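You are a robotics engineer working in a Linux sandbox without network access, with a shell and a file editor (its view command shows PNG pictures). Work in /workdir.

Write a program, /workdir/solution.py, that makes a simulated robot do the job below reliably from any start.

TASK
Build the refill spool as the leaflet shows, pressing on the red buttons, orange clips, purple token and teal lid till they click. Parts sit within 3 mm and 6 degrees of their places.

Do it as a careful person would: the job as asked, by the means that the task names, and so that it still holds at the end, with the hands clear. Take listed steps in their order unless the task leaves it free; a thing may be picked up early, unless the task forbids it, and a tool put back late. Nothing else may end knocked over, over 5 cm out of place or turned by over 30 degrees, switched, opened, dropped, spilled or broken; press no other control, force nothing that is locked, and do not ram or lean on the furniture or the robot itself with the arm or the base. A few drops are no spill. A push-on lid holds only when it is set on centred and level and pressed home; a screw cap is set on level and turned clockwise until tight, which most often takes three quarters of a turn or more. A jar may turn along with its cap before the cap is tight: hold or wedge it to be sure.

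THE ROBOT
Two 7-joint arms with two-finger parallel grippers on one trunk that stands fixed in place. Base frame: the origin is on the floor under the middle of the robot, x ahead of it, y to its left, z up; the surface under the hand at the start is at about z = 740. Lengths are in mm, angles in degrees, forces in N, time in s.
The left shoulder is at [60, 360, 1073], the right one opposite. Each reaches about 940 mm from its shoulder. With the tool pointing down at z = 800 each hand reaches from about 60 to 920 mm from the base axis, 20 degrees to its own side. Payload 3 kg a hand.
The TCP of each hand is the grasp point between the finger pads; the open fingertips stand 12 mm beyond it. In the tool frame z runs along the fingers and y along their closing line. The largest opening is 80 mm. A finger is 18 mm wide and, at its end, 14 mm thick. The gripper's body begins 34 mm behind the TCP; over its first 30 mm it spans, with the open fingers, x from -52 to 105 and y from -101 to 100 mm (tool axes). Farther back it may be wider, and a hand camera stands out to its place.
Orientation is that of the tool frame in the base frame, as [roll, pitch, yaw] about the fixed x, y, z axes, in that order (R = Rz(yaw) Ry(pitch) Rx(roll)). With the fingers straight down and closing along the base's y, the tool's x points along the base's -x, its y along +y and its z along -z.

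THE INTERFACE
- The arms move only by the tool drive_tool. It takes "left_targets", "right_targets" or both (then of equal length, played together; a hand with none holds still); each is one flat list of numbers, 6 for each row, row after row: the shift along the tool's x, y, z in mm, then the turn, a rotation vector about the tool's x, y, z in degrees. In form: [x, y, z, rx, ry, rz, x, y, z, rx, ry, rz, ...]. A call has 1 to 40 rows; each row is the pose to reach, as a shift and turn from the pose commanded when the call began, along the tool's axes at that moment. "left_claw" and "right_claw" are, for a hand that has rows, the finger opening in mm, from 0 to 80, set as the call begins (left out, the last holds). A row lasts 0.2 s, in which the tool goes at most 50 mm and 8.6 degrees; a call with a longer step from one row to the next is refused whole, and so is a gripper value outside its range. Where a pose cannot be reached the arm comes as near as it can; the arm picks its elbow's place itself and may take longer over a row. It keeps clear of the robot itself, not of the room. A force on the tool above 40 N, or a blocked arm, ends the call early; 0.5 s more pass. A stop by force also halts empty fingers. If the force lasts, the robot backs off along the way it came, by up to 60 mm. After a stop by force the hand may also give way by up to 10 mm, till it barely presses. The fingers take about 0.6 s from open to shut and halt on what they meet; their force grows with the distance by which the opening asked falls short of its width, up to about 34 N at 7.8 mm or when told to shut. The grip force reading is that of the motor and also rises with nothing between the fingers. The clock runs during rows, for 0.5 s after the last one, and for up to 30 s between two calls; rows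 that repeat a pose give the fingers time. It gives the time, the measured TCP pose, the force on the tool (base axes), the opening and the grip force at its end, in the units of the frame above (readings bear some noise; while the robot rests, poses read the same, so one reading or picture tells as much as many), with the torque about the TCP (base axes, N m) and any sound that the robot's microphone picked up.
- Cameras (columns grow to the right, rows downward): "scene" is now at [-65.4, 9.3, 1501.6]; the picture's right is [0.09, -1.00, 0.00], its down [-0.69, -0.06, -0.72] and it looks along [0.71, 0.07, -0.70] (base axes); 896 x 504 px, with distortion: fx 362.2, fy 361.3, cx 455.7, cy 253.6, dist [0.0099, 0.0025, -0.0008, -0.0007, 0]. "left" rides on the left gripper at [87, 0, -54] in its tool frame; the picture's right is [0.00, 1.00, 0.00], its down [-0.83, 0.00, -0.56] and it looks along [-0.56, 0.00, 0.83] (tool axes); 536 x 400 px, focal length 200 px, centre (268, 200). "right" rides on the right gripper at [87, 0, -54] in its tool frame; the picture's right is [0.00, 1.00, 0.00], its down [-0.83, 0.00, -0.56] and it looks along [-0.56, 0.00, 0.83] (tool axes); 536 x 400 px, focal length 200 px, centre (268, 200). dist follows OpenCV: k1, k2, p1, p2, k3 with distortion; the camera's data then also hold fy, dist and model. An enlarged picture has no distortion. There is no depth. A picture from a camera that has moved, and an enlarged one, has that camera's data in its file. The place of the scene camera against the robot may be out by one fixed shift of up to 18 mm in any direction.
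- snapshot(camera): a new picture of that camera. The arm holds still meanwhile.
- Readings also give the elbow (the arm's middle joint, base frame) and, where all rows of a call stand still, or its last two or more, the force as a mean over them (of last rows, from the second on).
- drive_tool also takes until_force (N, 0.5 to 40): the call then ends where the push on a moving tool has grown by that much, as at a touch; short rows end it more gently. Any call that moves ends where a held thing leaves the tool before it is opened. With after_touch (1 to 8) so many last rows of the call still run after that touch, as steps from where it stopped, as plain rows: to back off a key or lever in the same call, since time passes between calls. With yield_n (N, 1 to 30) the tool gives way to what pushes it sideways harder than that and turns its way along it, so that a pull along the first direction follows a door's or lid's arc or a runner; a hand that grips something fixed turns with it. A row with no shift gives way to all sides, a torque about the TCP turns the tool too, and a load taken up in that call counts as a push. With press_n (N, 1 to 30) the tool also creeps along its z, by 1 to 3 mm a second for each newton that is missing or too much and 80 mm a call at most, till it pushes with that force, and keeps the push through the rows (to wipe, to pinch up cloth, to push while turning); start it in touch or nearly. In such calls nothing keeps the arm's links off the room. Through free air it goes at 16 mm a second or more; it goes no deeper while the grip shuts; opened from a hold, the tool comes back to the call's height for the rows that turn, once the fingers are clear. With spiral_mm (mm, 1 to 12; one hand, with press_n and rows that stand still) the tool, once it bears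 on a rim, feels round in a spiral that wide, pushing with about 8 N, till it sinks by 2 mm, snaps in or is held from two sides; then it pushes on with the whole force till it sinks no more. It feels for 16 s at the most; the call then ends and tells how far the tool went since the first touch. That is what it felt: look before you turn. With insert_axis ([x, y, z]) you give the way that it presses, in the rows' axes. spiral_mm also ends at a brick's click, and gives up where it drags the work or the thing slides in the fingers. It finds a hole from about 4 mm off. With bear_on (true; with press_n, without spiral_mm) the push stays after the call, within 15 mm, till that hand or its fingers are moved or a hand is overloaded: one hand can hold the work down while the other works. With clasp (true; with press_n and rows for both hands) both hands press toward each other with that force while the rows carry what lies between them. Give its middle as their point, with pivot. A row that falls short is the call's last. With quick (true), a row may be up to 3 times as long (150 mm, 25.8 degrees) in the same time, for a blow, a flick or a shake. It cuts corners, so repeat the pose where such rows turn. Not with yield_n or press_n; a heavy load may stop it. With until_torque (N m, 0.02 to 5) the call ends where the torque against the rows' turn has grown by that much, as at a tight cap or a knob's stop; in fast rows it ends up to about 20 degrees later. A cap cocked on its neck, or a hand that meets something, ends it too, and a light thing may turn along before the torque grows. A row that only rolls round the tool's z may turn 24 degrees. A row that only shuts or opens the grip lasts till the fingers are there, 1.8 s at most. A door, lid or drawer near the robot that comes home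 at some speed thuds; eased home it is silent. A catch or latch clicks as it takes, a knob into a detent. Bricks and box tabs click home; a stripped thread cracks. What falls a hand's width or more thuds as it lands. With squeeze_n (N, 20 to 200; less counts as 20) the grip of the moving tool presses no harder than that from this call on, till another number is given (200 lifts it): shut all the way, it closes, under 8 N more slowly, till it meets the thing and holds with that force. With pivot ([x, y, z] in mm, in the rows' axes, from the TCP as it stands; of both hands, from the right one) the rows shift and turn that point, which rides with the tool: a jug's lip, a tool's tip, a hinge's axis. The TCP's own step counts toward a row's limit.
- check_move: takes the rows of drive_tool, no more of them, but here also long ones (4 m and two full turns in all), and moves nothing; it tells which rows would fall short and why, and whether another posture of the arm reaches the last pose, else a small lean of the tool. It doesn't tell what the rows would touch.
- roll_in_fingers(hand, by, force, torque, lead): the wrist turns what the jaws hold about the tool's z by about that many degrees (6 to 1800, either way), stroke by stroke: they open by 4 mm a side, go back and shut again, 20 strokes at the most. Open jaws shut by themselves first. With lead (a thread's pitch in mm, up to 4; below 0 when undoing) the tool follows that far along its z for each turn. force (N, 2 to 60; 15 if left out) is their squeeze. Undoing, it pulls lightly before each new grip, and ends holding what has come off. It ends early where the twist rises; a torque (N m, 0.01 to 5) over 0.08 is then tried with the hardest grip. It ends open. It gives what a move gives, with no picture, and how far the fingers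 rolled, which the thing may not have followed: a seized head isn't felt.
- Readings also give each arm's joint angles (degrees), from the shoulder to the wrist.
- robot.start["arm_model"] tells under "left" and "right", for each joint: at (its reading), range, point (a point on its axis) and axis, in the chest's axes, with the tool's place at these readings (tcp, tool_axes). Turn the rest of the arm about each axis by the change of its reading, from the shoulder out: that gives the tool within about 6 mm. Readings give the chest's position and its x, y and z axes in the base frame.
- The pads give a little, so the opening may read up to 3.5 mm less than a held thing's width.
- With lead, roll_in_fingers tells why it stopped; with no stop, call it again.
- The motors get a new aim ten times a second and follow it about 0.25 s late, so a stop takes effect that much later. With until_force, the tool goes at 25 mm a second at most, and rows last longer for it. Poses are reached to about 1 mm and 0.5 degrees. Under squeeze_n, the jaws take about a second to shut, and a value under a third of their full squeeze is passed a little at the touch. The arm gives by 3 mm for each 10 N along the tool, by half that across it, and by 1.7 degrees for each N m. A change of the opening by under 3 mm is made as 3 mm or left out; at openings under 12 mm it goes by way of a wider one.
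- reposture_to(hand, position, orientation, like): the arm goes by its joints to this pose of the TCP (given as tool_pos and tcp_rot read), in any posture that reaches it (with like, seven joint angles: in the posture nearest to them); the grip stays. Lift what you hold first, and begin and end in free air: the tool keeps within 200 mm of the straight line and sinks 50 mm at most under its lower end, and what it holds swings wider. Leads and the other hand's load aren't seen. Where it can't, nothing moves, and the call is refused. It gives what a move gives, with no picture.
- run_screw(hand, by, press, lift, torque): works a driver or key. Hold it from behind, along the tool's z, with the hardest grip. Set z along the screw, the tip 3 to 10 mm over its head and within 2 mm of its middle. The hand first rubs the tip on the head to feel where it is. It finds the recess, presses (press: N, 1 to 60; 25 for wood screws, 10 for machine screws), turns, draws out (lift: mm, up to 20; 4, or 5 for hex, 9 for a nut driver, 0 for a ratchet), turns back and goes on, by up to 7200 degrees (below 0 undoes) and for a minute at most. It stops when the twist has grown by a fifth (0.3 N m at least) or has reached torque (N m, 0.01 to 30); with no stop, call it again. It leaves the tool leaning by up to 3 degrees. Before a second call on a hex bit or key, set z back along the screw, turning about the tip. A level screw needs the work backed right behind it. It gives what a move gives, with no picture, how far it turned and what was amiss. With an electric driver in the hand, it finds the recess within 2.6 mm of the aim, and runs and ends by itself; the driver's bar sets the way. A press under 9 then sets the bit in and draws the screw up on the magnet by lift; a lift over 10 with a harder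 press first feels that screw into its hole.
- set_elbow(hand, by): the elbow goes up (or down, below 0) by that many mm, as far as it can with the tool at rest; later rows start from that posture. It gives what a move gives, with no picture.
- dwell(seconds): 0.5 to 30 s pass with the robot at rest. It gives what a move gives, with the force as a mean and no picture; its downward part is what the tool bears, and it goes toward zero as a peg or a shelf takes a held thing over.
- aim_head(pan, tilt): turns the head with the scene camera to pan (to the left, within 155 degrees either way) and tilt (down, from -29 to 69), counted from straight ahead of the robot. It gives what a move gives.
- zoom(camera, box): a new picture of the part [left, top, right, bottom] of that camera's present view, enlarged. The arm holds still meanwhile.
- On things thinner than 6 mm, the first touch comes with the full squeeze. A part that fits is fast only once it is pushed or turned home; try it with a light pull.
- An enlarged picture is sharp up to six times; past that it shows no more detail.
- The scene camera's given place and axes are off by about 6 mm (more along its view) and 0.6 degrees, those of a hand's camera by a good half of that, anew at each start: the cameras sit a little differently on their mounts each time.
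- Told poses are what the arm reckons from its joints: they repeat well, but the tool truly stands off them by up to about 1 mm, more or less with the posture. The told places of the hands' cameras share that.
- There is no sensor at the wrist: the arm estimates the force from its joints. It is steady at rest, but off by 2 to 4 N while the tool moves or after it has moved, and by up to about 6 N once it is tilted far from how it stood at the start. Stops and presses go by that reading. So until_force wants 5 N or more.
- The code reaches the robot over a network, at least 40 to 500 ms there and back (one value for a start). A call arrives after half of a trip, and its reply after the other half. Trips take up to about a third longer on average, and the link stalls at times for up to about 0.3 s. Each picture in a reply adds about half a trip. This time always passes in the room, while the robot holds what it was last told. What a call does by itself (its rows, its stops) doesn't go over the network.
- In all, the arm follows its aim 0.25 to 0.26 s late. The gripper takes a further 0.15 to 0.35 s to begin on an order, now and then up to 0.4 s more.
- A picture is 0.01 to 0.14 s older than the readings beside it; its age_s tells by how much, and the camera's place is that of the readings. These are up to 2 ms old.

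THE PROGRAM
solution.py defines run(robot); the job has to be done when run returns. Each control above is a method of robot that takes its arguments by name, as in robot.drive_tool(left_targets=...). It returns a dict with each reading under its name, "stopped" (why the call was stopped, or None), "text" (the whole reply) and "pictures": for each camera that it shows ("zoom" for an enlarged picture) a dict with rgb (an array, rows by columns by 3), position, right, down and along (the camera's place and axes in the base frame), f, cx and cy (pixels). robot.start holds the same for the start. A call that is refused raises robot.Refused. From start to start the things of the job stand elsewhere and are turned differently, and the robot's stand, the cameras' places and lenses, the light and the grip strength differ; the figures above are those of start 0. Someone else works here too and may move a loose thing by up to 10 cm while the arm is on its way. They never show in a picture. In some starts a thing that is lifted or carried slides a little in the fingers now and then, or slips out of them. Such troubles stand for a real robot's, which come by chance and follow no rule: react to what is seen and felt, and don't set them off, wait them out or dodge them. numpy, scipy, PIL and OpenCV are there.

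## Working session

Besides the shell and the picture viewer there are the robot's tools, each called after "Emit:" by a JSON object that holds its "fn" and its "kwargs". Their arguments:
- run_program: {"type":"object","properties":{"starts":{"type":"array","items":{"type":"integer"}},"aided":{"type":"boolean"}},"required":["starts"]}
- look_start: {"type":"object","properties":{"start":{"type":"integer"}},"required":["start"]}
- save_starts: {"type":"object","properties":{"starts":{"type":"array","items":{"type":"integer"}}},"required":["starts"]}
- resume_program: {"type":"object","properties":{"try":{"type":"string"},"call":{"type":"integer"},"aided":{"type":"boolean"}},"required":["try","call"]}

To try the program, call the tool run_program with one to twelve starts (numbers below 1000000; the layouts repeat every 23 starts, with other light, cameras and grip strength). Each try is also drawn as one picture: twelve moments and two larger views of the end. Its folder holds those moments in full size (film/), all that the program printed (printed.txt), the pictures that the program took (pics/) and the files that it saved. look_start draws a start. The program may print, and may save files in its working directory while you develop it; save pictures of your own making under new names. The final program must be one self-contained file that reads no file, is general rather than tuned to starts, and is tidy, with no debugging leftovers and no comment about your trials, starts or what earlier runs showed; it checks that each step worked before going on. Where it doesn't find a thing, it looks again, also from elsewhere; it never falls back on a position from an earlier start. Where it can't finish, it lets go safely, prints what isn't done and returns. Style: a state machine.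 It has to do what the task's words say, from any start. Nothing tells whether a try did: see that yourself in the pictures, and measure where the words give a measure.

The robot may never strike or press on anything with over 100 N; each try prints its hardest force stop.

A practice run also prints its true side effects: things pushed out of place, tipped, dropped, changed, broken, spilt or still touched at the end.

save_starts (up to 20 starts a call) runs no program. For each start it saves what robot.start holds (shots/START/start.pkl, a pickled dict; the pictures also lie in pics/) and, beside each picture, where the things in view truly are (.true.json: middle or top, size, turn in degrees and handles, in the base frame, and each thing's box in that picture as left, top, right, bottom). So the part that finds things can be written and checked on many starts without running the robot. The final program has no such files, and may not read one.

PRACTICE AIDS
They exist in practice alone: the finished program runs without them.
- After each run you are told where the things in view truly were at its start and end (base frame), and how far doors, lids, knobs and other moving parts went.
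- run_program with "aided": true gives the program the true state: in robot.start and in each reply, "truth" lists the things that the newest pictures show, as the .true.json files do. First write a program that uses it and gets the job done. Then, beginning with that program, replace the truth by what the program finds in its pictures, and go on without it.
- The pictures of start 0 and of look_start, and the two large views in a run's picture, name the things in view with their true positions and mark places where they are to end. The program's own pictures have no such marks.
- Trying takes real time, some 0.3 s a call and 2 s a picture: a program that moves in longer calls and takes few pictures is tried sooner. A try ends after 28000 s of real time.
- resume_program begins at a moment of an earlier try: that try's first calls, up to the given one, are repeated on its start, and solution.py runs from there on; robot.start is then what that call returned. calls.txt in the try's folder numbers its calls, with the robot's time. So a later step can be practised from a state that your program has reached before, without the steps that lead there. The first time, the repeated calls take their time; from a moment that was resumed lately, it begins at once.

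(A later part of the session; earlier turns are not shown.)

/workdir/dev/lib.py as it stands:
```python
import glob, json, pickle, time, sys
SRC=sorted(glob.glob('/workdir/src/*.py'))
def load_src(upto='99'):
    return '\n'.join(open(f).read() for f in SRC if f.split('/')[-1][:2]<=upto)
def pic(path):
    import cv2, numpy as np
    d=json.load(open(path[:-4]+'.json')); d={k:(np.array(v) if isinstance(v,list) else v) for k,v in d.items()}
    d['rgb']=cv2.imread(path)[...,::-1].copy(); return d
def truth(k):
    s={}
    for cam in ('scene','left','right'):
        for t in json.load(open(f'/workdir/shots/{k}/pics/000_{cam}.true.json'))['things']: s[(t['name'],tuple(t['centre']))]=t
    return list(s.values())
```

```bash
cd /workdir; cat src/60_job.py
```

```text
# ---------------------------------------------------------------- the job

MOST_SETBACKS = 12


class State(Enum):
    MEASURE = auto()
    SURVEY = auto()
    PLAN = auto()
    PICK = auto()
    SET_DOWN = auto()
    FIT = auto()
    PRESS = auto()
    CHECK = auto()
    RECOVER = auto()
    GIVE_UP = auto()
    DONE = auto()


class Job:
    def __init__(self, robot):
        self.robot = robot
        self.arms = [Arm(robot, "left"), Arm(robot, "right")]
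        self.bench = Bench(self.arms)
        self.scene_mount = np.zeros(6)
        self.calibrated = False
        self.site = None
        self.move = None
        self.held = None
        self.first_seen = None
        self.clicks_before = 0
        self.proud = 0
        self.setbacks = 0

    def run(self):
        state = State.MEASURE
        while state is not State.DONE:
            try:
                state = getattr(self, state.name.lower())()
            except (Setback, self.robot.Refused) as setback:
                print("Setback:", setback)
                state = State.RECOVER

    # -- looking

    def park(self):
        for arm in self.arms:
            arm.park(self.bench.table + 170)

    def scene(self):
        """The whole table as the scene camera sees it, with the arms out of the way."""
        self.park()
        whole = self.robot.start["pictures"]["scene"]
        (near, right), (far, left) = WORK_AREA + [[20, 20], [-40, -20]]
        middle = (left + right) / 2
        boxes = [zoom_box(whole, block((near, far), sides, self.bench.table + vec(0, 60)))
                 for sides in ((middle - 10, left), (right, middle + 10))]
        return mosaic([self.robot.zoom(camera="scene", box=box)["pictures"]["zoom"] for box in boxes],
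                      self.scene_mount)

    @staticmethod
    def close_up(arm, part, reach):
        levels = (0,) if part.kind.radius > 80 else (0, part.kind.height)
        return arm.picture(place(turned(*((part.kind.radius + reach, z) for z in levels)), part.at))

    def look_from(self, arm, part, yaw, height):
        """Bring the hand's camera to look down on a large part, from the side toward yaw."""
        at = stance(part.at[:3] + height * UP + (0.68 * (height + 54) - 87) * heading(yaw), yaw)
        arm.travel(arm.drawn_in(at), self.bench.table + 130)

    def measure_spool(self, arm, reach=10):
        """Fix the spool's pose from where the hand is."""
        bench = self.bench
        kind = assembly(bench.fitted)
        level = 50 if any(part.kind is COLLAR for part in bench.fitted) else 0
        view = arm.picture(ring(88 + reach, level) + bench.base.at[:3])
        if self.held is not None:
            view.hide(Part(self.move.part.kind, self.in_hand()).solids(), 6)
        quality, at = locate(view, kind, bench.base.at, reach)
        if quality < 0.4:
            raise Setback("the spool is not where it was seen")
        bench.base.at = at
        return view

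    # -- holding

    def in_hand(self):
        """The pose of the part that is held."""
        return compose(pose(*self.move.arm.point, self.move.arm.yaw), self.held)

    def stance_to_put(self, at):
        """The tool's pose that has the held part at a pose."""
        yaw = at[3] - self.held[3]
        return stance(at[:3] - spin(yaw) @ self.held[:3], yaw, self.move.lean)

    def view_of_hold(self):
        """A view of the held part, in the frame of the hand."""
        move, arm = self.move, self.move.arm
        if abs(arm.width - move.grip.width) > 4:
            raise Setback(f"the {move.part.kind.name} is not between the fingers")
        view = self.close_up(arm, Part(move.part.kind, self.in_hand()), 8)
        view.reframe(arm.point, arm.axes @ tool_axes(0, move.lean).T)
        return view

    def check_hold(self):
        """See that the part sits between the fingers as it did, or allow for a level slide."""
        kind, view = self.move.part.kind, self.view_of_hold()
        stayed = Match(view, kind, self.first_seen, 6).quality(self.first_seen)
        quality, now = refine(view, kind, self.first_seen, 4, (3, 0.5, 3, 3, 0, 3))
        slid = (now - self.first_seen) * (quality > stayed + 0.25)
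        if max(quality, stayed) < 0.4 or abs(slid[5]) > 2:
            raise Setback(f"the {kind.name} has slid in the fingers")
        self.held[:4] += slid[:4]

    # -- the states

    def measure(self):
        """Find the flanges, feel the table's height, and calibrate the three cameras on them."""
        bench = self.bench
        view = self.scene()
        bench.find_flanges(view)
        flanges = [bench.base] + bench.of_kind(COLLAR)
        seen = [(sighting(view, flange, 10)[0], flange) for flange in flanges]
        self.scene_mount = calibrate(seen, self.scene_mount, (15, 15, 15, 0.5, 0.5, 0.5), (5, 5, 0, 5, 0, 0))[0]
        bench.take_stock(view)
        bench.map_table(view)
        self.feel_table()
        for arm, flange in zip(self.arms, flanges):
            flange.at[2] = bench.table
            toward = bearing(arm.shoulder - flange.at[:3])
            sightings = []
            for yaw, height in ((0, 180), (70, 130), (0, 110), (-70, 130)):
                self.look_from(arm, flange, toward + yaw, height)
                reach = 20 if sightings else 45
                match, at = sighting(self.close_up(arm, flange, reach), flange, reach)
                flange.at[[0, 1, 3]] = at[[0, 1, 3]]
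                sightings.append((match, flange))
            arm.mount, quality = calibrate(sightings, arm.mount, (8, 8, 8, 0.5, 0.5, 0.5), UPRIGHT)
            if quality < 0.5:
                raise Setback(f"the {arm.side} camera's pictures do not agree")
            self.park()
        self.scene_mount = calibrate(seen, np.zeros(6), (15, 15, 15, 0.5, 0.5, 0.5), np.zeros(6))[0]
        bench.loose = flanges[1:]
        self.calibrated = True
        return State.SURVEY

    def feel_table(self):
        bench = self.bench
        obstacles = bench.obstacles() + (0, 0, 25, 0)
        options = [(bench.effort(arm, at, 0, obstacles), arm, at) for arm in self.arms
                   for at in (stance(spot + FINGER_TIP * UP, 180) for spot in bench.free_spots(35, obstacles)[::3])]
        _, arm, at = min(options, key=lambda option: option[0] + norm((option[2] - bench.base.at[:5])[:2]) / 100)
        arm.travel(raised(at, 30), bench.table + 170, opening=0)
        if not arm.lower(at[2] - 25, step=2):
            raise Setback("the table is not where it should be")
        bench.table = arm.point[2] - FINGER_TIP
        arm.go(raised(arm.goal, 30))
        arm.go(raised(arm.goal, 120), opening=80)
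        if arm is not self.arms[0]:
            self.park()

    def survey(self):
        bench = self.bench
        view = self.scene()
        kind = assembly(bench.fitted)
        quality, at = locate(view, kind, bench.base.at, 8)
        if quality < 0.4:
            quality, at = orient(view, kind, search(view, kind, bench.base.at, 115, 4)[1])
        if quality < 0.4:
            raise Setback("the spool is not in sight")
        if norm((at - bench.base.at)[:4]) > 4:
            bench.base.at = at
        bench.take_stock(view)
        bench.map_table(view)
        return State.PLAN

    def plan(self):
        bench = self.bench
        if not bench.seats:
            return State.DONE
        if not bench.fitted:
            if self.site is None:
                self.site = bench.best_site()
            if norm((self.site - bench.base.at)[:2]) > 5:
                blockers = bench.in_the_way(self.site)
                self.move = (bench.best_shift(blockers[0], self.site) if blockers
                             else bench.best_move(bench.base, self.site, MOVE_LEANS))
                return State.PICK if self.move else State.GIVE_UP
        kind = bench.seats[0].kind
        parts = bench.of_kind(kind)
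        self.move = bench.best_fit(parts, bench.seats_for(kind))
        for part in parts:
            self.move = self.move or bench.best_shift(part, bench.base.at) or bench.best_clearing(part)
        if self.move and self.move.seat:
            self.move.seat.at[3] = self.move.goal[3] - bench.base.at[3]
        return State.PICK if self.move else State.GIVE_UP

    def pick(self):
        bench, move = self.bench, self.move
        arm, part, kind = move.arm, move.part, move.part.kind
        large = kind.radius > 50
        if large and move.seat:
            self.look_from(arm, bench.base, bearing(arm.shoulder - bench.base.at[:3]), 170)
            self.measure_spool(arm)
        over = raised(move.stance_at(part.at), 150 if large else 75)
        arm.travel(over, bench.table + 130, move.opening(16))
        quality, at = locate(self.close_up(arm, part, 14), kind, part.at, 12)
        if quality < 0.5:
            bench.loose = [other for other in bench.loose if other is not part]
            raise Setback(f"the {kind.name} is not where it was seen")
        part.at = at
        grasp = move.stance_at(at)
        arm.go(raised(grasp, kind.height - move.grip.tips + 12))
        if not screened(at[None, :3], eye(arm.goal), bench.obstacles(without=part))[0]:
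            quality, now = refine(self.close_up(arm, part, 8), kind, at, 2, (2, 2, 0, 2, 0, 0))
            if quality < 0.3 or norm((now - at)[:2]) > 3:
                raise Setback(f"the {kind.name} has been moved")
        if arm.lower(grasp[2]):
            raise Setback(f"the fingers met something over the {kind.name}")
        arm.settle()
        arm.set_fingers(0)
        self.held = pose(*(at[:3] - arm.point) @ spin(arm.yaw), at[3] - arm.yaw)
        self.held[1] = ((at[:3] - grasp[:3]) @ spin(grasp[3]))[1]
        if kind.oblong:
            self.held[3] = -move.grip.yaw
        quality, seen = refine(self.view_of_hold(), kind, self.held, 2, (2, 0.3, 1, 0.5, 0, 2))
        self.first_seen = seen if quality > 0.5 else self.held.copy()
        return State.FIT if move.seat else State.SET_DOWN

    def carry(self, to):
        """Take the held part to a pose."""
        move, arm = self.move, self.move.arm
        end = self.stance_to_put(to)
        way = self.bench.route(move, self.held, end)
        step = 20 if move.part.kind in (COIL, STAVE) else 30
        arm.go(way[0], step=step)
        arm.follow(way[1:], step=step)
        if arm.goal[2] > end[2] + 1:
            arm.go(end, step=step)

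    def let_go(self):
        move, arm = self.move, self.move.arm
        arm.set_fingers(move.opening(10))
        self.held = None
        arm.go(raised(arm.goal, 40), step=20)

    def set_down(self):
        move, arm = self.move, self.move.arm
        self.carry(raised(move.goal, 15))
        arm.lower(self.stance_to_put(move.goal)[2] - 0.5, step=2)
        move.part.at = pose(*self.in_hand()[:2], self.bench.table, self.in_hand()[3])
        self.let_go()
        return State.SURVEY

    def seated(self):
        """The pose that the part of the present move has in its seat."""
        return compose(self.bench.base.at, self.move.seat.at)

    def fit(self):
        move, arm, kind = self.move, self.move.arm, self.move.part.kind
        small = kind.radius < 50
        self.carry(raised(self.seated(), kind.entry + (45 if small else 10)))
        self.check_hold()
        if small:
            self.measure_spool(arm)
        home = self.stance_to_put(self.seated())
        enough = home[2] + (kind.entry / 2 if kind.clicks else kind.entry - 12 if kind.release else 1.5)
        arm.go(stance((*home[:2], arm.goal[2]), *home[3:]))
        self.clicks_before = arm.clicks
        for shift in [vec(0, 0, 0), *ring(1, 0, 4), *ring(2, 0, 6)]:
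            arm.go(raised(home, kind.entry + 4) + stance(shift, 0))
            arm.lower(home[2] + kind.release - 3, force=10, step=2)
            if kind.clicks and arm.point[2] > enough:
                arm.feel_round(3)
            self.proud = arm.point[2] - home[2]
            if arm.point[2] < enough:
                self.let_go()
                return State.PRESS if kind.clicks or kind.release else State.CHECK
            arm.go(raised(arm.goal, 5))
        raise Setback(f"the {kind.name} does not go into its place")

    def press(self):
        """Press on the part with shut fingers, till it clicks or is felt to be home."""
        arm, kind = self.move.arm, self.move.part.kind
        at = self.seated()
        top = at[:3] + kind.height * UP + kind.press_radius * heading(bearing(arm.point - at[:3]))
        home = stance(top + FINGER_TIP * UP, *arm.goal[3:])
        arm.go(raised(home, self.proud + 10), opening=0)
        arm.lower(home[2] - 8, step=2)

        def is_home():
            return arm.point[2] < home[2] + 3 and (arm.clicks > self.clicks_before or not kind.clicks)

        for force in (15, 22, 22, 30, 30, 38, 38):
            if not is_home():
                arm.push(force)
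        done, proud = is_home(), arm.point[2] - home[2]
        arm.go(raised(arm.goal, 30), step=20)
        if not done or proud < -3:
            raise Setback(f"the {kind.name} is not home: {proud:.1f} mm")
        return State.CHECK

    def check(self):
        """Look at the part in its seat."""
        bench, move, arm, kind = self.bench, self.move, self.move.arm, self.move.part.kind
        others = np.vstack([part.columns() for part in bench.spool()])
        bench.loose.remove(move.part)
        bench.seats.remove(move.seat)
        bench.fitted.append(move.seat)
        over = stance(raised(self.seated(), kind.height + (75 if kind.radius < 50 else 130))[:3], arm.goal[3])
        arm.go(arm.drawn_in(over), opening=80)
        self.measure_spool(arm)
        view = self.close_up(arm, Part(kind, self.seated()), 8)
        view.screens = others
        refine(view, kind, self.seated(), 3, (3, 3, 0, 6, 0, 0))
        return State.SURVEY

    def recover(self):
        """Draw the hands up from whatever they met, and put back a part that is still held."""
        self.setbacks += 1
        if self.setbacks > MOST_SETBACKS + 3:
            return State.GIVE_UP
        for arm in self.arms:
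            arm.read(self.robot.dwell(seconds=0.5))
            arm.resume()
        move = self.move
        if self.held is not None and abs(move.arm.width - move.grip.width) > 4:
            self.held = None
            move.arm.set_fingers(move.opening(16))
        if self.held is not None:
            self.move = Move(move.part, move.arm, move.grip, move.lean, move.part.at)
            return State.SET_DOWN
        if self.setbacks > MOST_SETBACKS:
            return State.GIVE_UP
        return State.SURVEY if self.calibrated else State.MEASURE

    def give_up(self):
        print("Not done:", ", ".join(seat.kind.name for seat in self.bench.seats))
        return State.DONE


def run(robot):
    Job(robot).run()
```

```bash
cd /workdir; cat dev/build.py; cat dev/lg.sh dev/sb.sh dev/ed.py; ls dev; ls runs/020_start26
```

```text
"""python3 dev/build.py [clean | dev [run_dir call]]"""
exec(open('/workdir/dev/lib.py').read())
src=''.join(open(f).read() for f in SRC)
if sys.argv[1:2]!=['clean']:
    blob=None
    if len(sys.argv)>3:
        d=pickle.load(open(f'{sys.argv[2]}/state_{sys.argv[3]}.pkl','rb'))[1]
        whole=pickle.load(open('/workdir/shots/%s/start.pkl'%sys.argv[4],'rb'))['pictures']['scene'] if len(sys.argv)>4 else pickle.load(open('/workdir/shots/%d/start.pkl'%int(sys.argv[2].split('start')[1].split('_')[0]),'rb'))['pictures']['scene']
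        blob=pickle.dumps((d,{k:v for k,v in whole.items() if k!='rgb'},int(sys.argv[3])))
    src+=open('/workdir/dev/wrap.py').read()+f'\n_RESUME = {blob!r}\n'
open('/workdir/solution.py','w').write(src)
compile(src,'solution.py','exec'); print('built',len(src.split('\n')),'lines')
#!/bin/bash
# usage: lg.sh run [from-regex [n]]
f=$(ls -d /workdir/runs/$1*)/log.txt
sed -e 's/; the commanded pose now lies on the row.s line, as far along as the tool got//' -e 's/stopped in row/stop/' -e "s/'until_force'/uf/" -e "s/'left_claw'/claw/" -e "s/'right_claw'/claw/" -e 's/  */ /g' -e 's/ el[0-9]* / /' $f | grep -v "zoom\|take_stock\|map_table\|stance_to_put" | awk -v r="${2:-.}" -v n="${3:-60}" '$0~r{p=1} p&&n-->0' | cut -c1-${W:-170}
#!/bin/bash
# usage: sb.sh run_dir [before] [after] : the log round each setback
f=/workdir/runs/$1/log.txt
sed -e 's/; the commanded pose now lies on the row.s line, as far along as the tool got//' -e 's/stopped in row/stop/' -e "s/'until_force'/uf/" -e "s/'left_claw'/claw/" -e "s/'right_claw'/claw/" -e 's/  */ /g' $f | grep -v "zoom\|take_stock\|map_table\|stance_to_put" | grep -B${2:-8} -A${3:-0} "${P:-SETBACK}" | cut -c1-${W:-200}
def sub(f,a,b):
    f={'b':'src/10_basics.py','p':'src/20_parts.py','v':'src/30_vision.py','a':'src/40_arm.py','B':'src/50_bench.py','j':'src/60_job.py','w':'dev/wrap.py'}.get(f,f)
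    s=open('/workdir/'+f).read(); assert s.count(a)==1,(f,s.count(a),a); open('/workdir/'+f,'w').write(s.replace(a,b))
def between(f,a,z,b):
    """replace from a up to (not including) z"""
    f={'b':'src/10_basics.py','p':'src/20_parts.py','v':'src/30_vision.py','a':'src/40_arm.py','B':'src/50_bench.py','j':'src/60_job.py','w':'dev/wrap.py'}.get(f,f)
    s=open('/workdir/'+f).read(); assert s.count(a)==1,(f,s.count(a),a); i=s.index(a); k=s.index(z,i+1); open('/workdir/'+f,'w').write(s[:i]+b+s[k:])
ba1.py
ba2.py
ba3.py
base0.py
build.py
cals0.pkl
cams_collar.pkl
cams_post.pkl
ed.py
exp_park.py
hold.py
lg.sh
lib.py
meas.py
mont.py
ov.py
press.py
rv.py
sb.sh
st.py
t1.py
t2.py
t3.py
t_mask.py
t_plan.py
t_scene.py
wrap.py
calls.txt
film
film.png
log.txt
pics
printed.txt
rec.pkl
solution.py
state_103.pkl
state_115.pkl
state_120.pkl
state_128.pkl
state_143.pkl
state_148.pkl
state_156.pkl
state_168.pkl
state_172.pkl
state_181.pkl
state_197.pkl
state_200.pkl
state_209.pkl
state_221.pkl
state_224.pkl
state_232.pkl
state_252.pkl
state_256.pkl
state_264.pkl
state_284.pkl
state_288.pkl
state_296.pkl
state_316.pkl
state_320.pkl
state_328.pkl
state_349.pkl
state_353.pkl
state_36.pkl
state_360.pkl
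state_365.pkl
state_369.pkl
state_376.pkl
state_38.pkl
state_388.pkl
state_392.pkl
state_406.pkl
state_410.pkl
state_417.pkl
state_433.pkl
state_437.pkl
state_451.pkl
state_455.pkl
state_463.pkl
state_468.pkl
state_473.pkl
state_478.pkl
state_50.pkl
state_54.pkl
state_62.pkl
state_66.pkl
state_70.pkl
state_78.pkl
state_90.pkl
state_95.pkl
```

```bash
cd /workdir; cat dev/rv.py dev/hold.py dev/press.py dev/st.py; grep -h "Setback" runs/020_start*/printed.txt | cut -c1-160 | head -40
```

```text
# helpers to replay views of a run
exec(open('/workdir/dev/lib.py').read())
exec(load_src('55'))
import os, re
np.set_printoptions(precision=2, suppress=True, linewidth=200)
KINDS={k.name:k for k in LARGEST_FIRST}
class Run:
    def __init__(s, d):
        s.d=glob.glob(f'/workdir/runs/{d}*')[0] if not os.path.isdir(d) else d
        s.rec=[]; f=open(s.d+'/rec.pkl','rb')
        while True:
            try: s.rec.append(pickle.load(f))
            except Exception: break
        files=sorted(glob.glob(s.d+'/pics/*_zoom.png'),key=lambda p:int(os.path.basename(p).split('_')[0]))
        zs=[i for i,r in enumerate(s.rec) if r[0]=='zoom']
        s.files=dict(zip(zs,files[len(files)-len(zs):]))
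        s.states={int(re.findall(r'state_(\d+)',p)[0]):p for p in glob.glob(s.d+'/state_*.pkl')}
    def state(s,n):
        ks=[k for k in s.states if k<=n] or [min(s.states)]
        return pickle.load(open(s.states[max(ks)],'rb'))[1]
    def tool(s,n,side):
        for i in range(n,-1,-1):
            r=s.rec[i][2]
            if side+'_tool_pos' in r:
                return np.array(r[side+'_tool_pos'],float), Rotation.from_euler('xyz',r[side+'_tcp_rot'],degrees=True).as_matrix(), r[side+'_width']
    def view(s,n):
        cam=s.rec[n][1]['camera']; st=s.state(n); p=pic(s.files[n])
        if cam=='scene':
            n0=n if n+1<len(s.rec) and s.rec[n+1][0]=='zoom' and s.rec[n+1][1]['camera']=='scene' else n-1
            return mosaic([pic(s.files[n0]),pic(s.files[n0+1])],st['scene'])
        point,axes,w=s.tool(n,cam)
        v=View(p,st['arms'][cam=='right'][0])
        v.hide([f@axes.T+point for f in finger_points(w)],4)
        return v
def overlay(v,items,out,scale=1,crop=None):
    im=np.clip(v.rgb,0,255).astype(np.uint8).copy()
    im[v.clear==0]=(im[v.clear==0]*0.7+(0,50,0)).astype(np.uint8)
    im=cv2.resize(im,None,fx=scale,fy=scale,interpolation=cv2.INTER_CUBIC)
    for kind,at in items:
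        pts,nor,t=edges(v,kind,at); m=Match(v,kind,at,2); near=m.good.copy(); near[near]=abs(m.misses(at))<max(1,0.4*v.pixels_per_mm(at[:3]))
        for p,g in zip(v.project(place(pts,at)),near):
            cv2.circle(im,tuple(np.round((p+.5)*scale*16-8).astype(int)),24,(0,255,0) if g else (255,255,0),-1,cv2.LINE_AA,4)
    if crop is not None: im=im[crop[1]*scale:crop[3]*scale,crop[0]*scale:crop[2]*scale]
    if out: cv2.imwrite(out,im[...,::-1])
    return im
def side_by_side(ims,out,cols=2):
    h=max(i.shape[0] for i in ims); w=max(i.shape[1] for i in ims)
    ims=[np.pad(i,((0,h-i.shape[0]),(0,w-i.shape[1]),(0,0))) for i in ims]
    ims+= [np.zeros_like(ims[0])]*(-len(ims)%cols)
    cv2.imwrite(out,np.vstack([np.hstack(ims[i:i+cols]) for i in range(0,len(ims),cols)])[...,::-1])
def fits_in_log(R,name):
    """(call, pose, state) of the hand-camera fits of a kind in a run's log"""
    L=open(R.d+'/log.txt').read().split('\n'); out=[]; state=''
    for i,l in enumerate(L):
        if l.startswith('=='): state=l.split()[1]
        m=re.match(r'\s+#(\d+) zoom (left|right)',L[i-1])
        if m and re.match(r'\s+(locate|refine): '+name,l):
            a,d=[np.array(x.split(),float) for x in re.findall(r'\[([^\]]*)\]',l)[:2]]
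            out.append((int(m.group(1)),np.r_[a,0,0][:6],np.r_[d,0,0][:6],state))
    return out
def soft(v,k,at):
    m=Match(v,k,at,0.8*v.pixels_per_mm(at[:3])); s=np.zeros(len(m.good)); s[m.good]=np.exp(-0.5*(m.misses(at)/max(0.6,0.25*v.pixels_per_mm(at[:3])))**2)
    return share(s,m.clear)
def fit_params(K,p,steps,cases,rounds=3):
    p=list(p)
    def score(p):
        k=K(*p); return np.mean([soft(v,k,refine(v,k,at,1,sp)[1]) for v,at,sp in cases])
    best=score(p); print('start',best)
    for r in range(rounds):
        for i,s in enumerate(steps):
            for sg in (1,-1):
                while s:
                    q=list(p); q[i]+=sg*s/2**r; sc=score(q)
                    if sc>best+1e-4: best,p=sc,q
                    else: break
        print(best,np.array(p))
    return p
import sys,re,glob,numpy as np
np.set_printoptions(precision=1,suppress=True,linewidth=200)
for d in sys.argv[1:]:
  for f in sorted(glob.glob(f'/workdir/runs/{d}*/log.txt')):
    st=''; out=[]
    for l in open(f):
        if l.startswith('=='): st=l.split()[1]
        m=re.match(r'\s+refine: (.*) q([\d.]+) \[(.*)\] d \[(.*)\]',l)
        if m and st in('pick','fit','set_down'):
            dd=np.array(m.group(4).split(),float); n=m.group(1).split()[-1][:4]
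            out.append((' | '+n if st=='pick' else ' >')+f" q{m.group(2)[1:]} {dd[0]:.1f},{dd[2]:.1f},{dd[5]:.1f}")
    print(f.split('/')[-2],''.join(out))
import sys,re,glob,numpy as np,pickle
H={'button':67,'cartridge':70.5,'lid':85,'token':64.2,'clip':66.8,'coil':48}
for d in sys.argv[1:]:
  for f in sorted(glob.glob(f'/workdir/runs/{d}*/log.txt')):
    L=open(f).read(); m=re.search(r'feel_table: ([\d.]+)',L); table=float(m.group(1)) if m else 740; out=[]
    for blk in re.split(r'\n(?=== )',L):
        h=blk.split('\n')[0].split()
        if len(h)<2: continue
        if h[1]=='fit':
            m=re.search(r'fit: proud (\S+)',blk); n=len(re.findall("until_force",blk)); out.append(f"| {h[-1][:4]} {m.group(1) if m else 'X'}{'s' if 'spiral' in blk else ''}{'('+str(n)+')' if n>2 else ''}")
        if h[1]=='press':
            z=[(int(a),float(b.split()[2])) for a,b in re.findall(r"'until_force': (\d+)\} \[([^\]]*)\]",blk)]
            out.append(f"{z[-1][0]}N{z[-1][1]-12-table-H[h[-1]]:+.1f}")
    print(f.split('/')[-2][4:],table,' '.join(out))
# load a job from a state file:  job=load(run,call)
exec(open('/workdir/dev/rv.py').read()); exec(open('/workdir/src/60_job.py').read())
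_w=open('/workdir/dev/wrap.py').read(); exec(_w[_w.index('def _thaw'):_w.index('for _s in State')]); exec(_w[_w.index('def _fmt_move'):_w.index('_trace(globals(), "orient"')])
class _R: pass
def load(run,call,name=None):
    R=Run(run); r=_R(); r.start=R.rec[0][2]; job=Job(r); _thaw(job,R.state(call)); return job
Setback: the lock button has been moved
Setback: the vented lid has been moved
Setback: the right hand was stopped: stopped in row 4 (right hand): the held thing left the tool; the commanded pose is now the measured one
Setback: the left hand was stopped: stopped in row 6 (left hand): the held thing left the tool; the commanded pose is now the measured one
Setback: the strand clip has been moved
Setback: the left hand was stopped: stopped in row 5 (left hand): the held thing left the tool; the commanded pose is now the measured one
Setback: the left hand was stopped: stopped in row 6 (left hand): the held thing left the tool; the commanded pose is now the measured one
Setback: the right hand was stopped: stopped in row 17 (right hand): the held thing left the tool; the commanded pose is now the measured one
Setback: the vented lid is not where it was seen
Setback: the lock button has been moved
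Setback: the lock button has slid in the fingers
```

```bash
cd /workdir; cat dev/wrap.py; for s in 10 23 24 28 4; do echo "--- $s"; W=220 dev/sb.sh 020_start$s 5 0; done
```

```text
# ======================= development only =======================
import pickle as _pk, time as _tm, traceback as _tb, sys as _sys
np.set_printoptions(precision=2, suppress=True, linewidth=200)
_LOG = open("log.txt", "w")
def _log(*a):
    print(*a, file=_LOG, flush=True)

def _strip(r):
    r = dict(r)
    if "pictures" in r:
        r["pictures"] = {k: {a: b for a, b in v.items() if a != "rgb"} for k, v in r["pictures"].items()}
    return r

class _Recorder:
    def __init__(s, robot):
        s.robot, s.start, s.Refused, s.n, s.t = robot, robot.start, robot.Refused, 0, 0
        s.f = open("rec.pkl", "wb"); _pk.dump(("start", {}, _strip(robot.start)), s.f)
        if _RESUME:
            s.n = _pk.loads(_RESUME)[2]
            for _ in range(s.n): _pk.dump(("start", {}, _strip(robot.start)), s.f)
    def __getattr__(s, name):
        def call(**k):
            r = getattr(s.robot, name)(**k); s.n += 1
            _pk.dump((name, k, _strip(r)), s.f); s.f.flush()
            s.t = r.get("t", s.t)
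            if name == "zoom": _log(f"    #{s.n} zoom", k["camera"], k["box"])
            else:
                side = "left" if "left_targets" in k or k.get("hand") == "left" else "right"
                extra = [l for l in r["text"].split("\n") if not l.startswith(("t:", "left", "right", "chest", "head", "stops so"))]
                _log(f"    #{s.n} t{s.t:.0f} {side[0]} n{len(k.get(side + '_targets', [])) // 6}", {a: b for a, b in k.items() if "targets" not in a} or "",
                     np.array(r[side + "_tool_pos"]), "yaw%.1f" % r[side + "_tcp_rot"][2], "F", np.array(r[side + "_contact_force"]), "w", r[side + "_width"], "el%.0f" % r[side + "_elbow"][2], " ".join(extra).replace("the force on the tool changed by as much as was asked", "FORCE")[:330])
            return r
        return call

def _trace(owner, name, show):
    fn = getattr(owner, name) if isinstance(owner, type) else owner[name]
    def wrapped(*a, **k):
        t = _tm.process_time(); r = fn(*a, **k); msg = show(a, r)
        if msg: _log(f"  {name}:", msg, "(%.1fs)" % (_tm.process_time() - t) if _tm.process_time() - t > 1 else "")
        return r
    setattr(owner, name, wrapped) if isinstance(owner, type) else owner.__setitem__(name, wrapped)

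def _fmt_move(m):
    return m and f"{m.part.kind.name} {m.part.at[:4]} {m.arm.side} grip({m.grip.yaw},{m.grip.x:.0f},{m.grip.y:.0f}) lean {m.lean} -> {m.goal[:4]} seat={m.seat is not None} cost {m.cost:.1f}"
_trace(globals(), "orient", lambda a, r: f"{a[1].name} q{r[0]:.2f} {r[1][:4]}")
_trace(globals(), "locate", lambda a, r: _sys._getframe(2).f_code.co_name not in ("orient", "<listcomp>", "<genexpr>") and f"{a[1].name} q{r[0]:.2f} {r[1][:4]} d {(r[1] - a[2])[:4]}")
_trace(globals(), "refine", lambda a, r: _sys._getframe(2).f_code.co_name not in ("orient", "locate", "<genexpr>", "take_stock") and f"{a[1].name} q{r[0]:.2f} {r[1]} d {(r[1] - a[2])}")
_trace(globals(), "calibrate", lambda a, r: f"{r[0]} q{r[1]:.2f} {[p.at[:4] for p in dict.fromkeys(p for _, p in a[0])]}")
_trace(Bench, "take_stock", lambda a, r: " ".join(f"{p.kind.name.split()[-1][:4]}({p.at[0]:.0f},{p.at[1]:.0f},{p.at[3]:.0f})" for p in a[0].loose))
_trace(Bench, "best_site", lambda a, r: f"{r[:4]}")
_trace(Bench, "map_table", lambda a, r: f"{len(a[0].others)} tops {np.unique(a[0].others[:, 3] - a[0].table)}")
_trace(Job, "plan", lambda a, r: f"{r} {_fmt_move(a[0].move)}")
_quality = Match.quality
def _q(m, at):
    q = _quality(m, at)
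    if _sys._getframe(1).f_code.co_name == "check_hold": _log(f"  stayed: q{q:.2f}")
    return q
Match.quality = _q
_trace(Job, "fit", lambda a, r: f"proud {a[0].proud:.1f}")
_trace(Bench, "route", lambda a, r: f"lift {(r[::3, 2] + a[2][2] - a[0].table).round()} len {norm(np.diff(r[:, :2], axis=0)).sum():.0f} of {norm((r[-1] - r[0])[:2]):.0f}")
_trace(Job, "feel_table", lambda a, r: f"{a[0].bench.table:.2f}")
def _state(name):
    fn = getattr(Job, name)
    def wrapped(job):
        _log(f"== {name} #{job.robot.n} t{job.robot.t:.0f} {job.move.part.kind.name if job.move else ''}")
        if name in ("survey", "pick", "fit"):
            _pk.dump((name, _freeze(job)), open(f"state_{job.robot.n}.pkl", "wb"))
        try: return fn(job)
        except Setback as e:
            _log("  SETBACK", e); raise
    setattr(Job, name, wrapped)
def _freeze(job):
    b = job.bench; P = lambda ps: [(p.kind.name, p.at) for p in ps]
    return dict(table=b.table, border=b.border, others=b.others, base=b.base.at, loose=P(b.loose), fitted=P(b.fitted), seats=P(b.seats), scene=job.scene_mount, site=job.site,
                arms=[(a.mount, a.aim, a.goal) for a in job.arms])
def _thaw(job, d):
    K = {k.name: k for k in LARGEST_FIRST}; P = lambda ps: [Part(K[n], at) for n, at in ps]; b = job.bench
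    b.table, b.border, b.others, b.base = d["table"], d["border"], d["others"], Part(BASE, d["base"])
    b.loose, b.fitted, b.seats = P(d["loose"]), P(d["fitted"]), P(d["seats"]); job.scene_mount, job.site = d["scene"], d["site"]
    for p in b.fitted + b.seats: p.at[2] = dict(LEAFLET)[p.kind][0][2]
    for a, (m, aim, goal) in zip(job.arms, d["arms"]): a.mount, a.aim, a.goal = m, aim, goal
for _s in State:
    if _s is not State.DONE: _state(_s.name.lower())

def run(robot):
    job = Job(_Recorder(robot))
    try:
        if _RESUME:
            d, whole, _ = _pk.loads(_RESUME)
            job.robot.start = dict(robot.start, pictures={"scene": dict(whole, rgb=np.empty((504, 896, 3)))})
            _thaw(job, d); job.measure = lambda: State.SURVEY; job.calibrated = True
        job.run()
    except Exception:
        _log(_tb.format_exc()); print(_tb.format_exc()[-900:])
    print("fitted", len(job.bench.fitted), "of 16")
    _log("END t", job.robot.t, "cpu", _tm.process_time())
--- 10
 #55 t109 r n18 {claw: 31.0} [624.4 47.6 870.3] yaw-105.0 F [ 0.3 0.3 -0.7] w 31.0 el1265 
 #56 t111 r n4 [625.1 46.6 830.2] yaw-105.0 F [-0.3 1.6 -0.6] w 31.0 el1246 
 locate: lock button q0.99 [623.87 47.26 740.3 0. ] d [-1.25 0.24 0. 0. ] 
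 #58 t113 r n5 [623.9 47.7 777.8] yaw-105.0 F [-1.4 0.6 0.2] w 31.0 el1217 
 refine: lock button q0.00 [623.87 47.26 740.3 0. 0. 0. ] d [0. 0. 0. 0. 0. 0.] 
 SETBACK the lock button has been moved
--- 23
 #428 t765 r n5 {claw: 72.0} [ 909.4 -299.2 871.4] yaw-14.5 F [-0.2 0.3 -1.9] w 71.5 el1160 
 #429 t767 r n4 [ 909.2 -299.3 833.2] yaw-14.5 F [ 1.2 -1.2 -1.2] w 71.5 el1136 
 locate: vented lid q0.90 [ 910.87 -300.89 740.6 45.53] d [-0.97 -0.49 0. -0.17] 
 #431 t769 r n5 [ 908.1 -299.8 781.1] yaw-14.5 F [-2. -1.2 0.2] w 71.5 el1097 
 refine: vented lid q0.00 [ 910.87 -300.89 740.6 45.53 0. 0. ] d [0. 0. 0. 0. 0. 0.] 
 SETBACK the vented lid has been moved
--- 24
 refine: lock button q0.77 [ -0.23 1.75 -14.97 -225.1 0. 0.23] d [-0.29 1.75 -0.47 0. 0. 0.23] 
== fit #232 t431 lock button
 route: lift [ 15. 22. 35. 55. 69. 69. 86. 107. 107.] len 160 of 160 
 #233 t434 r n4 [610.4 -80.3 771.1] yaw-134.9 F [-0.7 -0.8 -1.5] w 14.4 el1264 
 #234 t435 r n10 [633.1 -16.5 816.7] yaw-141.5 F [-0.5 -1.5 -0.3] w 0.0 el1259 stop 4 (right hand): the held thing left the tool; the commanded pose is now the measured one
 SETBACK the right hand was stopped: stop 4 (right hand): the held thing left the tool; the commanded pose is now the measured one
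--
 refine: silica gel cartridge q0.92 [ 2.36 0.16 -36.16 -29.9 0. -0.21] d [ 0. 0.16 0.34 0. 0. -0.21] 
== set_down #412 t732 silica gel cartridge
 route: lift [15. 15. 15. 15. 15. 15. 15. 15. 15.] len 94 of 94 
 #413 t734 l n4 [891.7 513. 792.6] yaw29.9 F [ 0.5 -1.4 -1.1] w 41.5 el1090 
 #414 t736 l n7 [796.8 509.2 793.1] yaw30.0 F [-1.1 0.4 -1. ] w 31.5 el1208 stop 6 (left hand): the held thing left the tool; the commanded pose is now the measured one
 SETBACK the left hand was stopped: stop 6 (left hand): the held thing left the tool; the commanded pose is now the measured one
--
 #528 t935 l n20 {claw: 40.0} [ 615.7 -165.9 868.8] yaw104.5 F [ 0.8 0. -0.4] w 40.0 el1192 
 #529 t936 l n4 [ 615.8 -165.4 831. ] yaw104.5 F [-0.2 -0.5 0.1] w 40.0 el1174 
 locate: strand clip q0.98 [ 613.74 -163.92 741.4 103.34] d [-2.62 1.86 0. -1.19] 
 #531 t939 l n5 [ 613. -163. 778.4] yaw103.5 F [ 1. -1. -0.9] w 40.0 el1148 
 refine: strand clip q0.00 [ 613.74 -163.92 741.4 103.34 0. 0. ] d [0. 0. 0. 0. 0. 0.] 
 SETBACK the strand clip has been moved
--- 28
 #40 t93 l n17 {claw: 31.0} [658.9 37.2 869.9] yaw105.0 F [-0.4 0.9 1. ] w 30.7 el1272 
 #41 t95 l n4 [659.6 38. 829.9] yaw105.0 F [-0.2 -0.2 -0.2] w 30.7 el1254 
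 locate: lock button q1.00 [658.59 37.4 740.4 0. ] d [-0.75 -0.07 0. 0. ] 
 #43 t97 l n5 [658.6 38. 777.8] yaw105.0 F [ 0.4 0.3 -0.2] w 30.7 el1226 
 refine: lock button q0.00 [658.59 37.4 740.4 0. 0. 0. ] d [0. 0. 0. 0. 0. 0.] 
 SETBACK the lock button has been moved
--- 4
 route: lift [ 28. 55. 65. 69. 74. 74. 75. 100. 107.] len 199 of 179 
 #281 t533 l n4 [644.4 -89. 783.2] yaw89.9 F [ 1.2 -0.2 0.7] w 14.4 el1181 
 #282 t536 l n11 [696.7 82.1 862.7] yaw110.5 F [ 2.4 -0.4 -2.2] w 14.4 el1263 
 stayed: q0.06
 refine: lock button q0.51 [ 6.82 0.27 -9.23 -89.9 0. 4.5 ] d [6.6 0.24 5.59 0. 0. 4.8 ] 
 SETBACK the lock button has slid in the fingers
```

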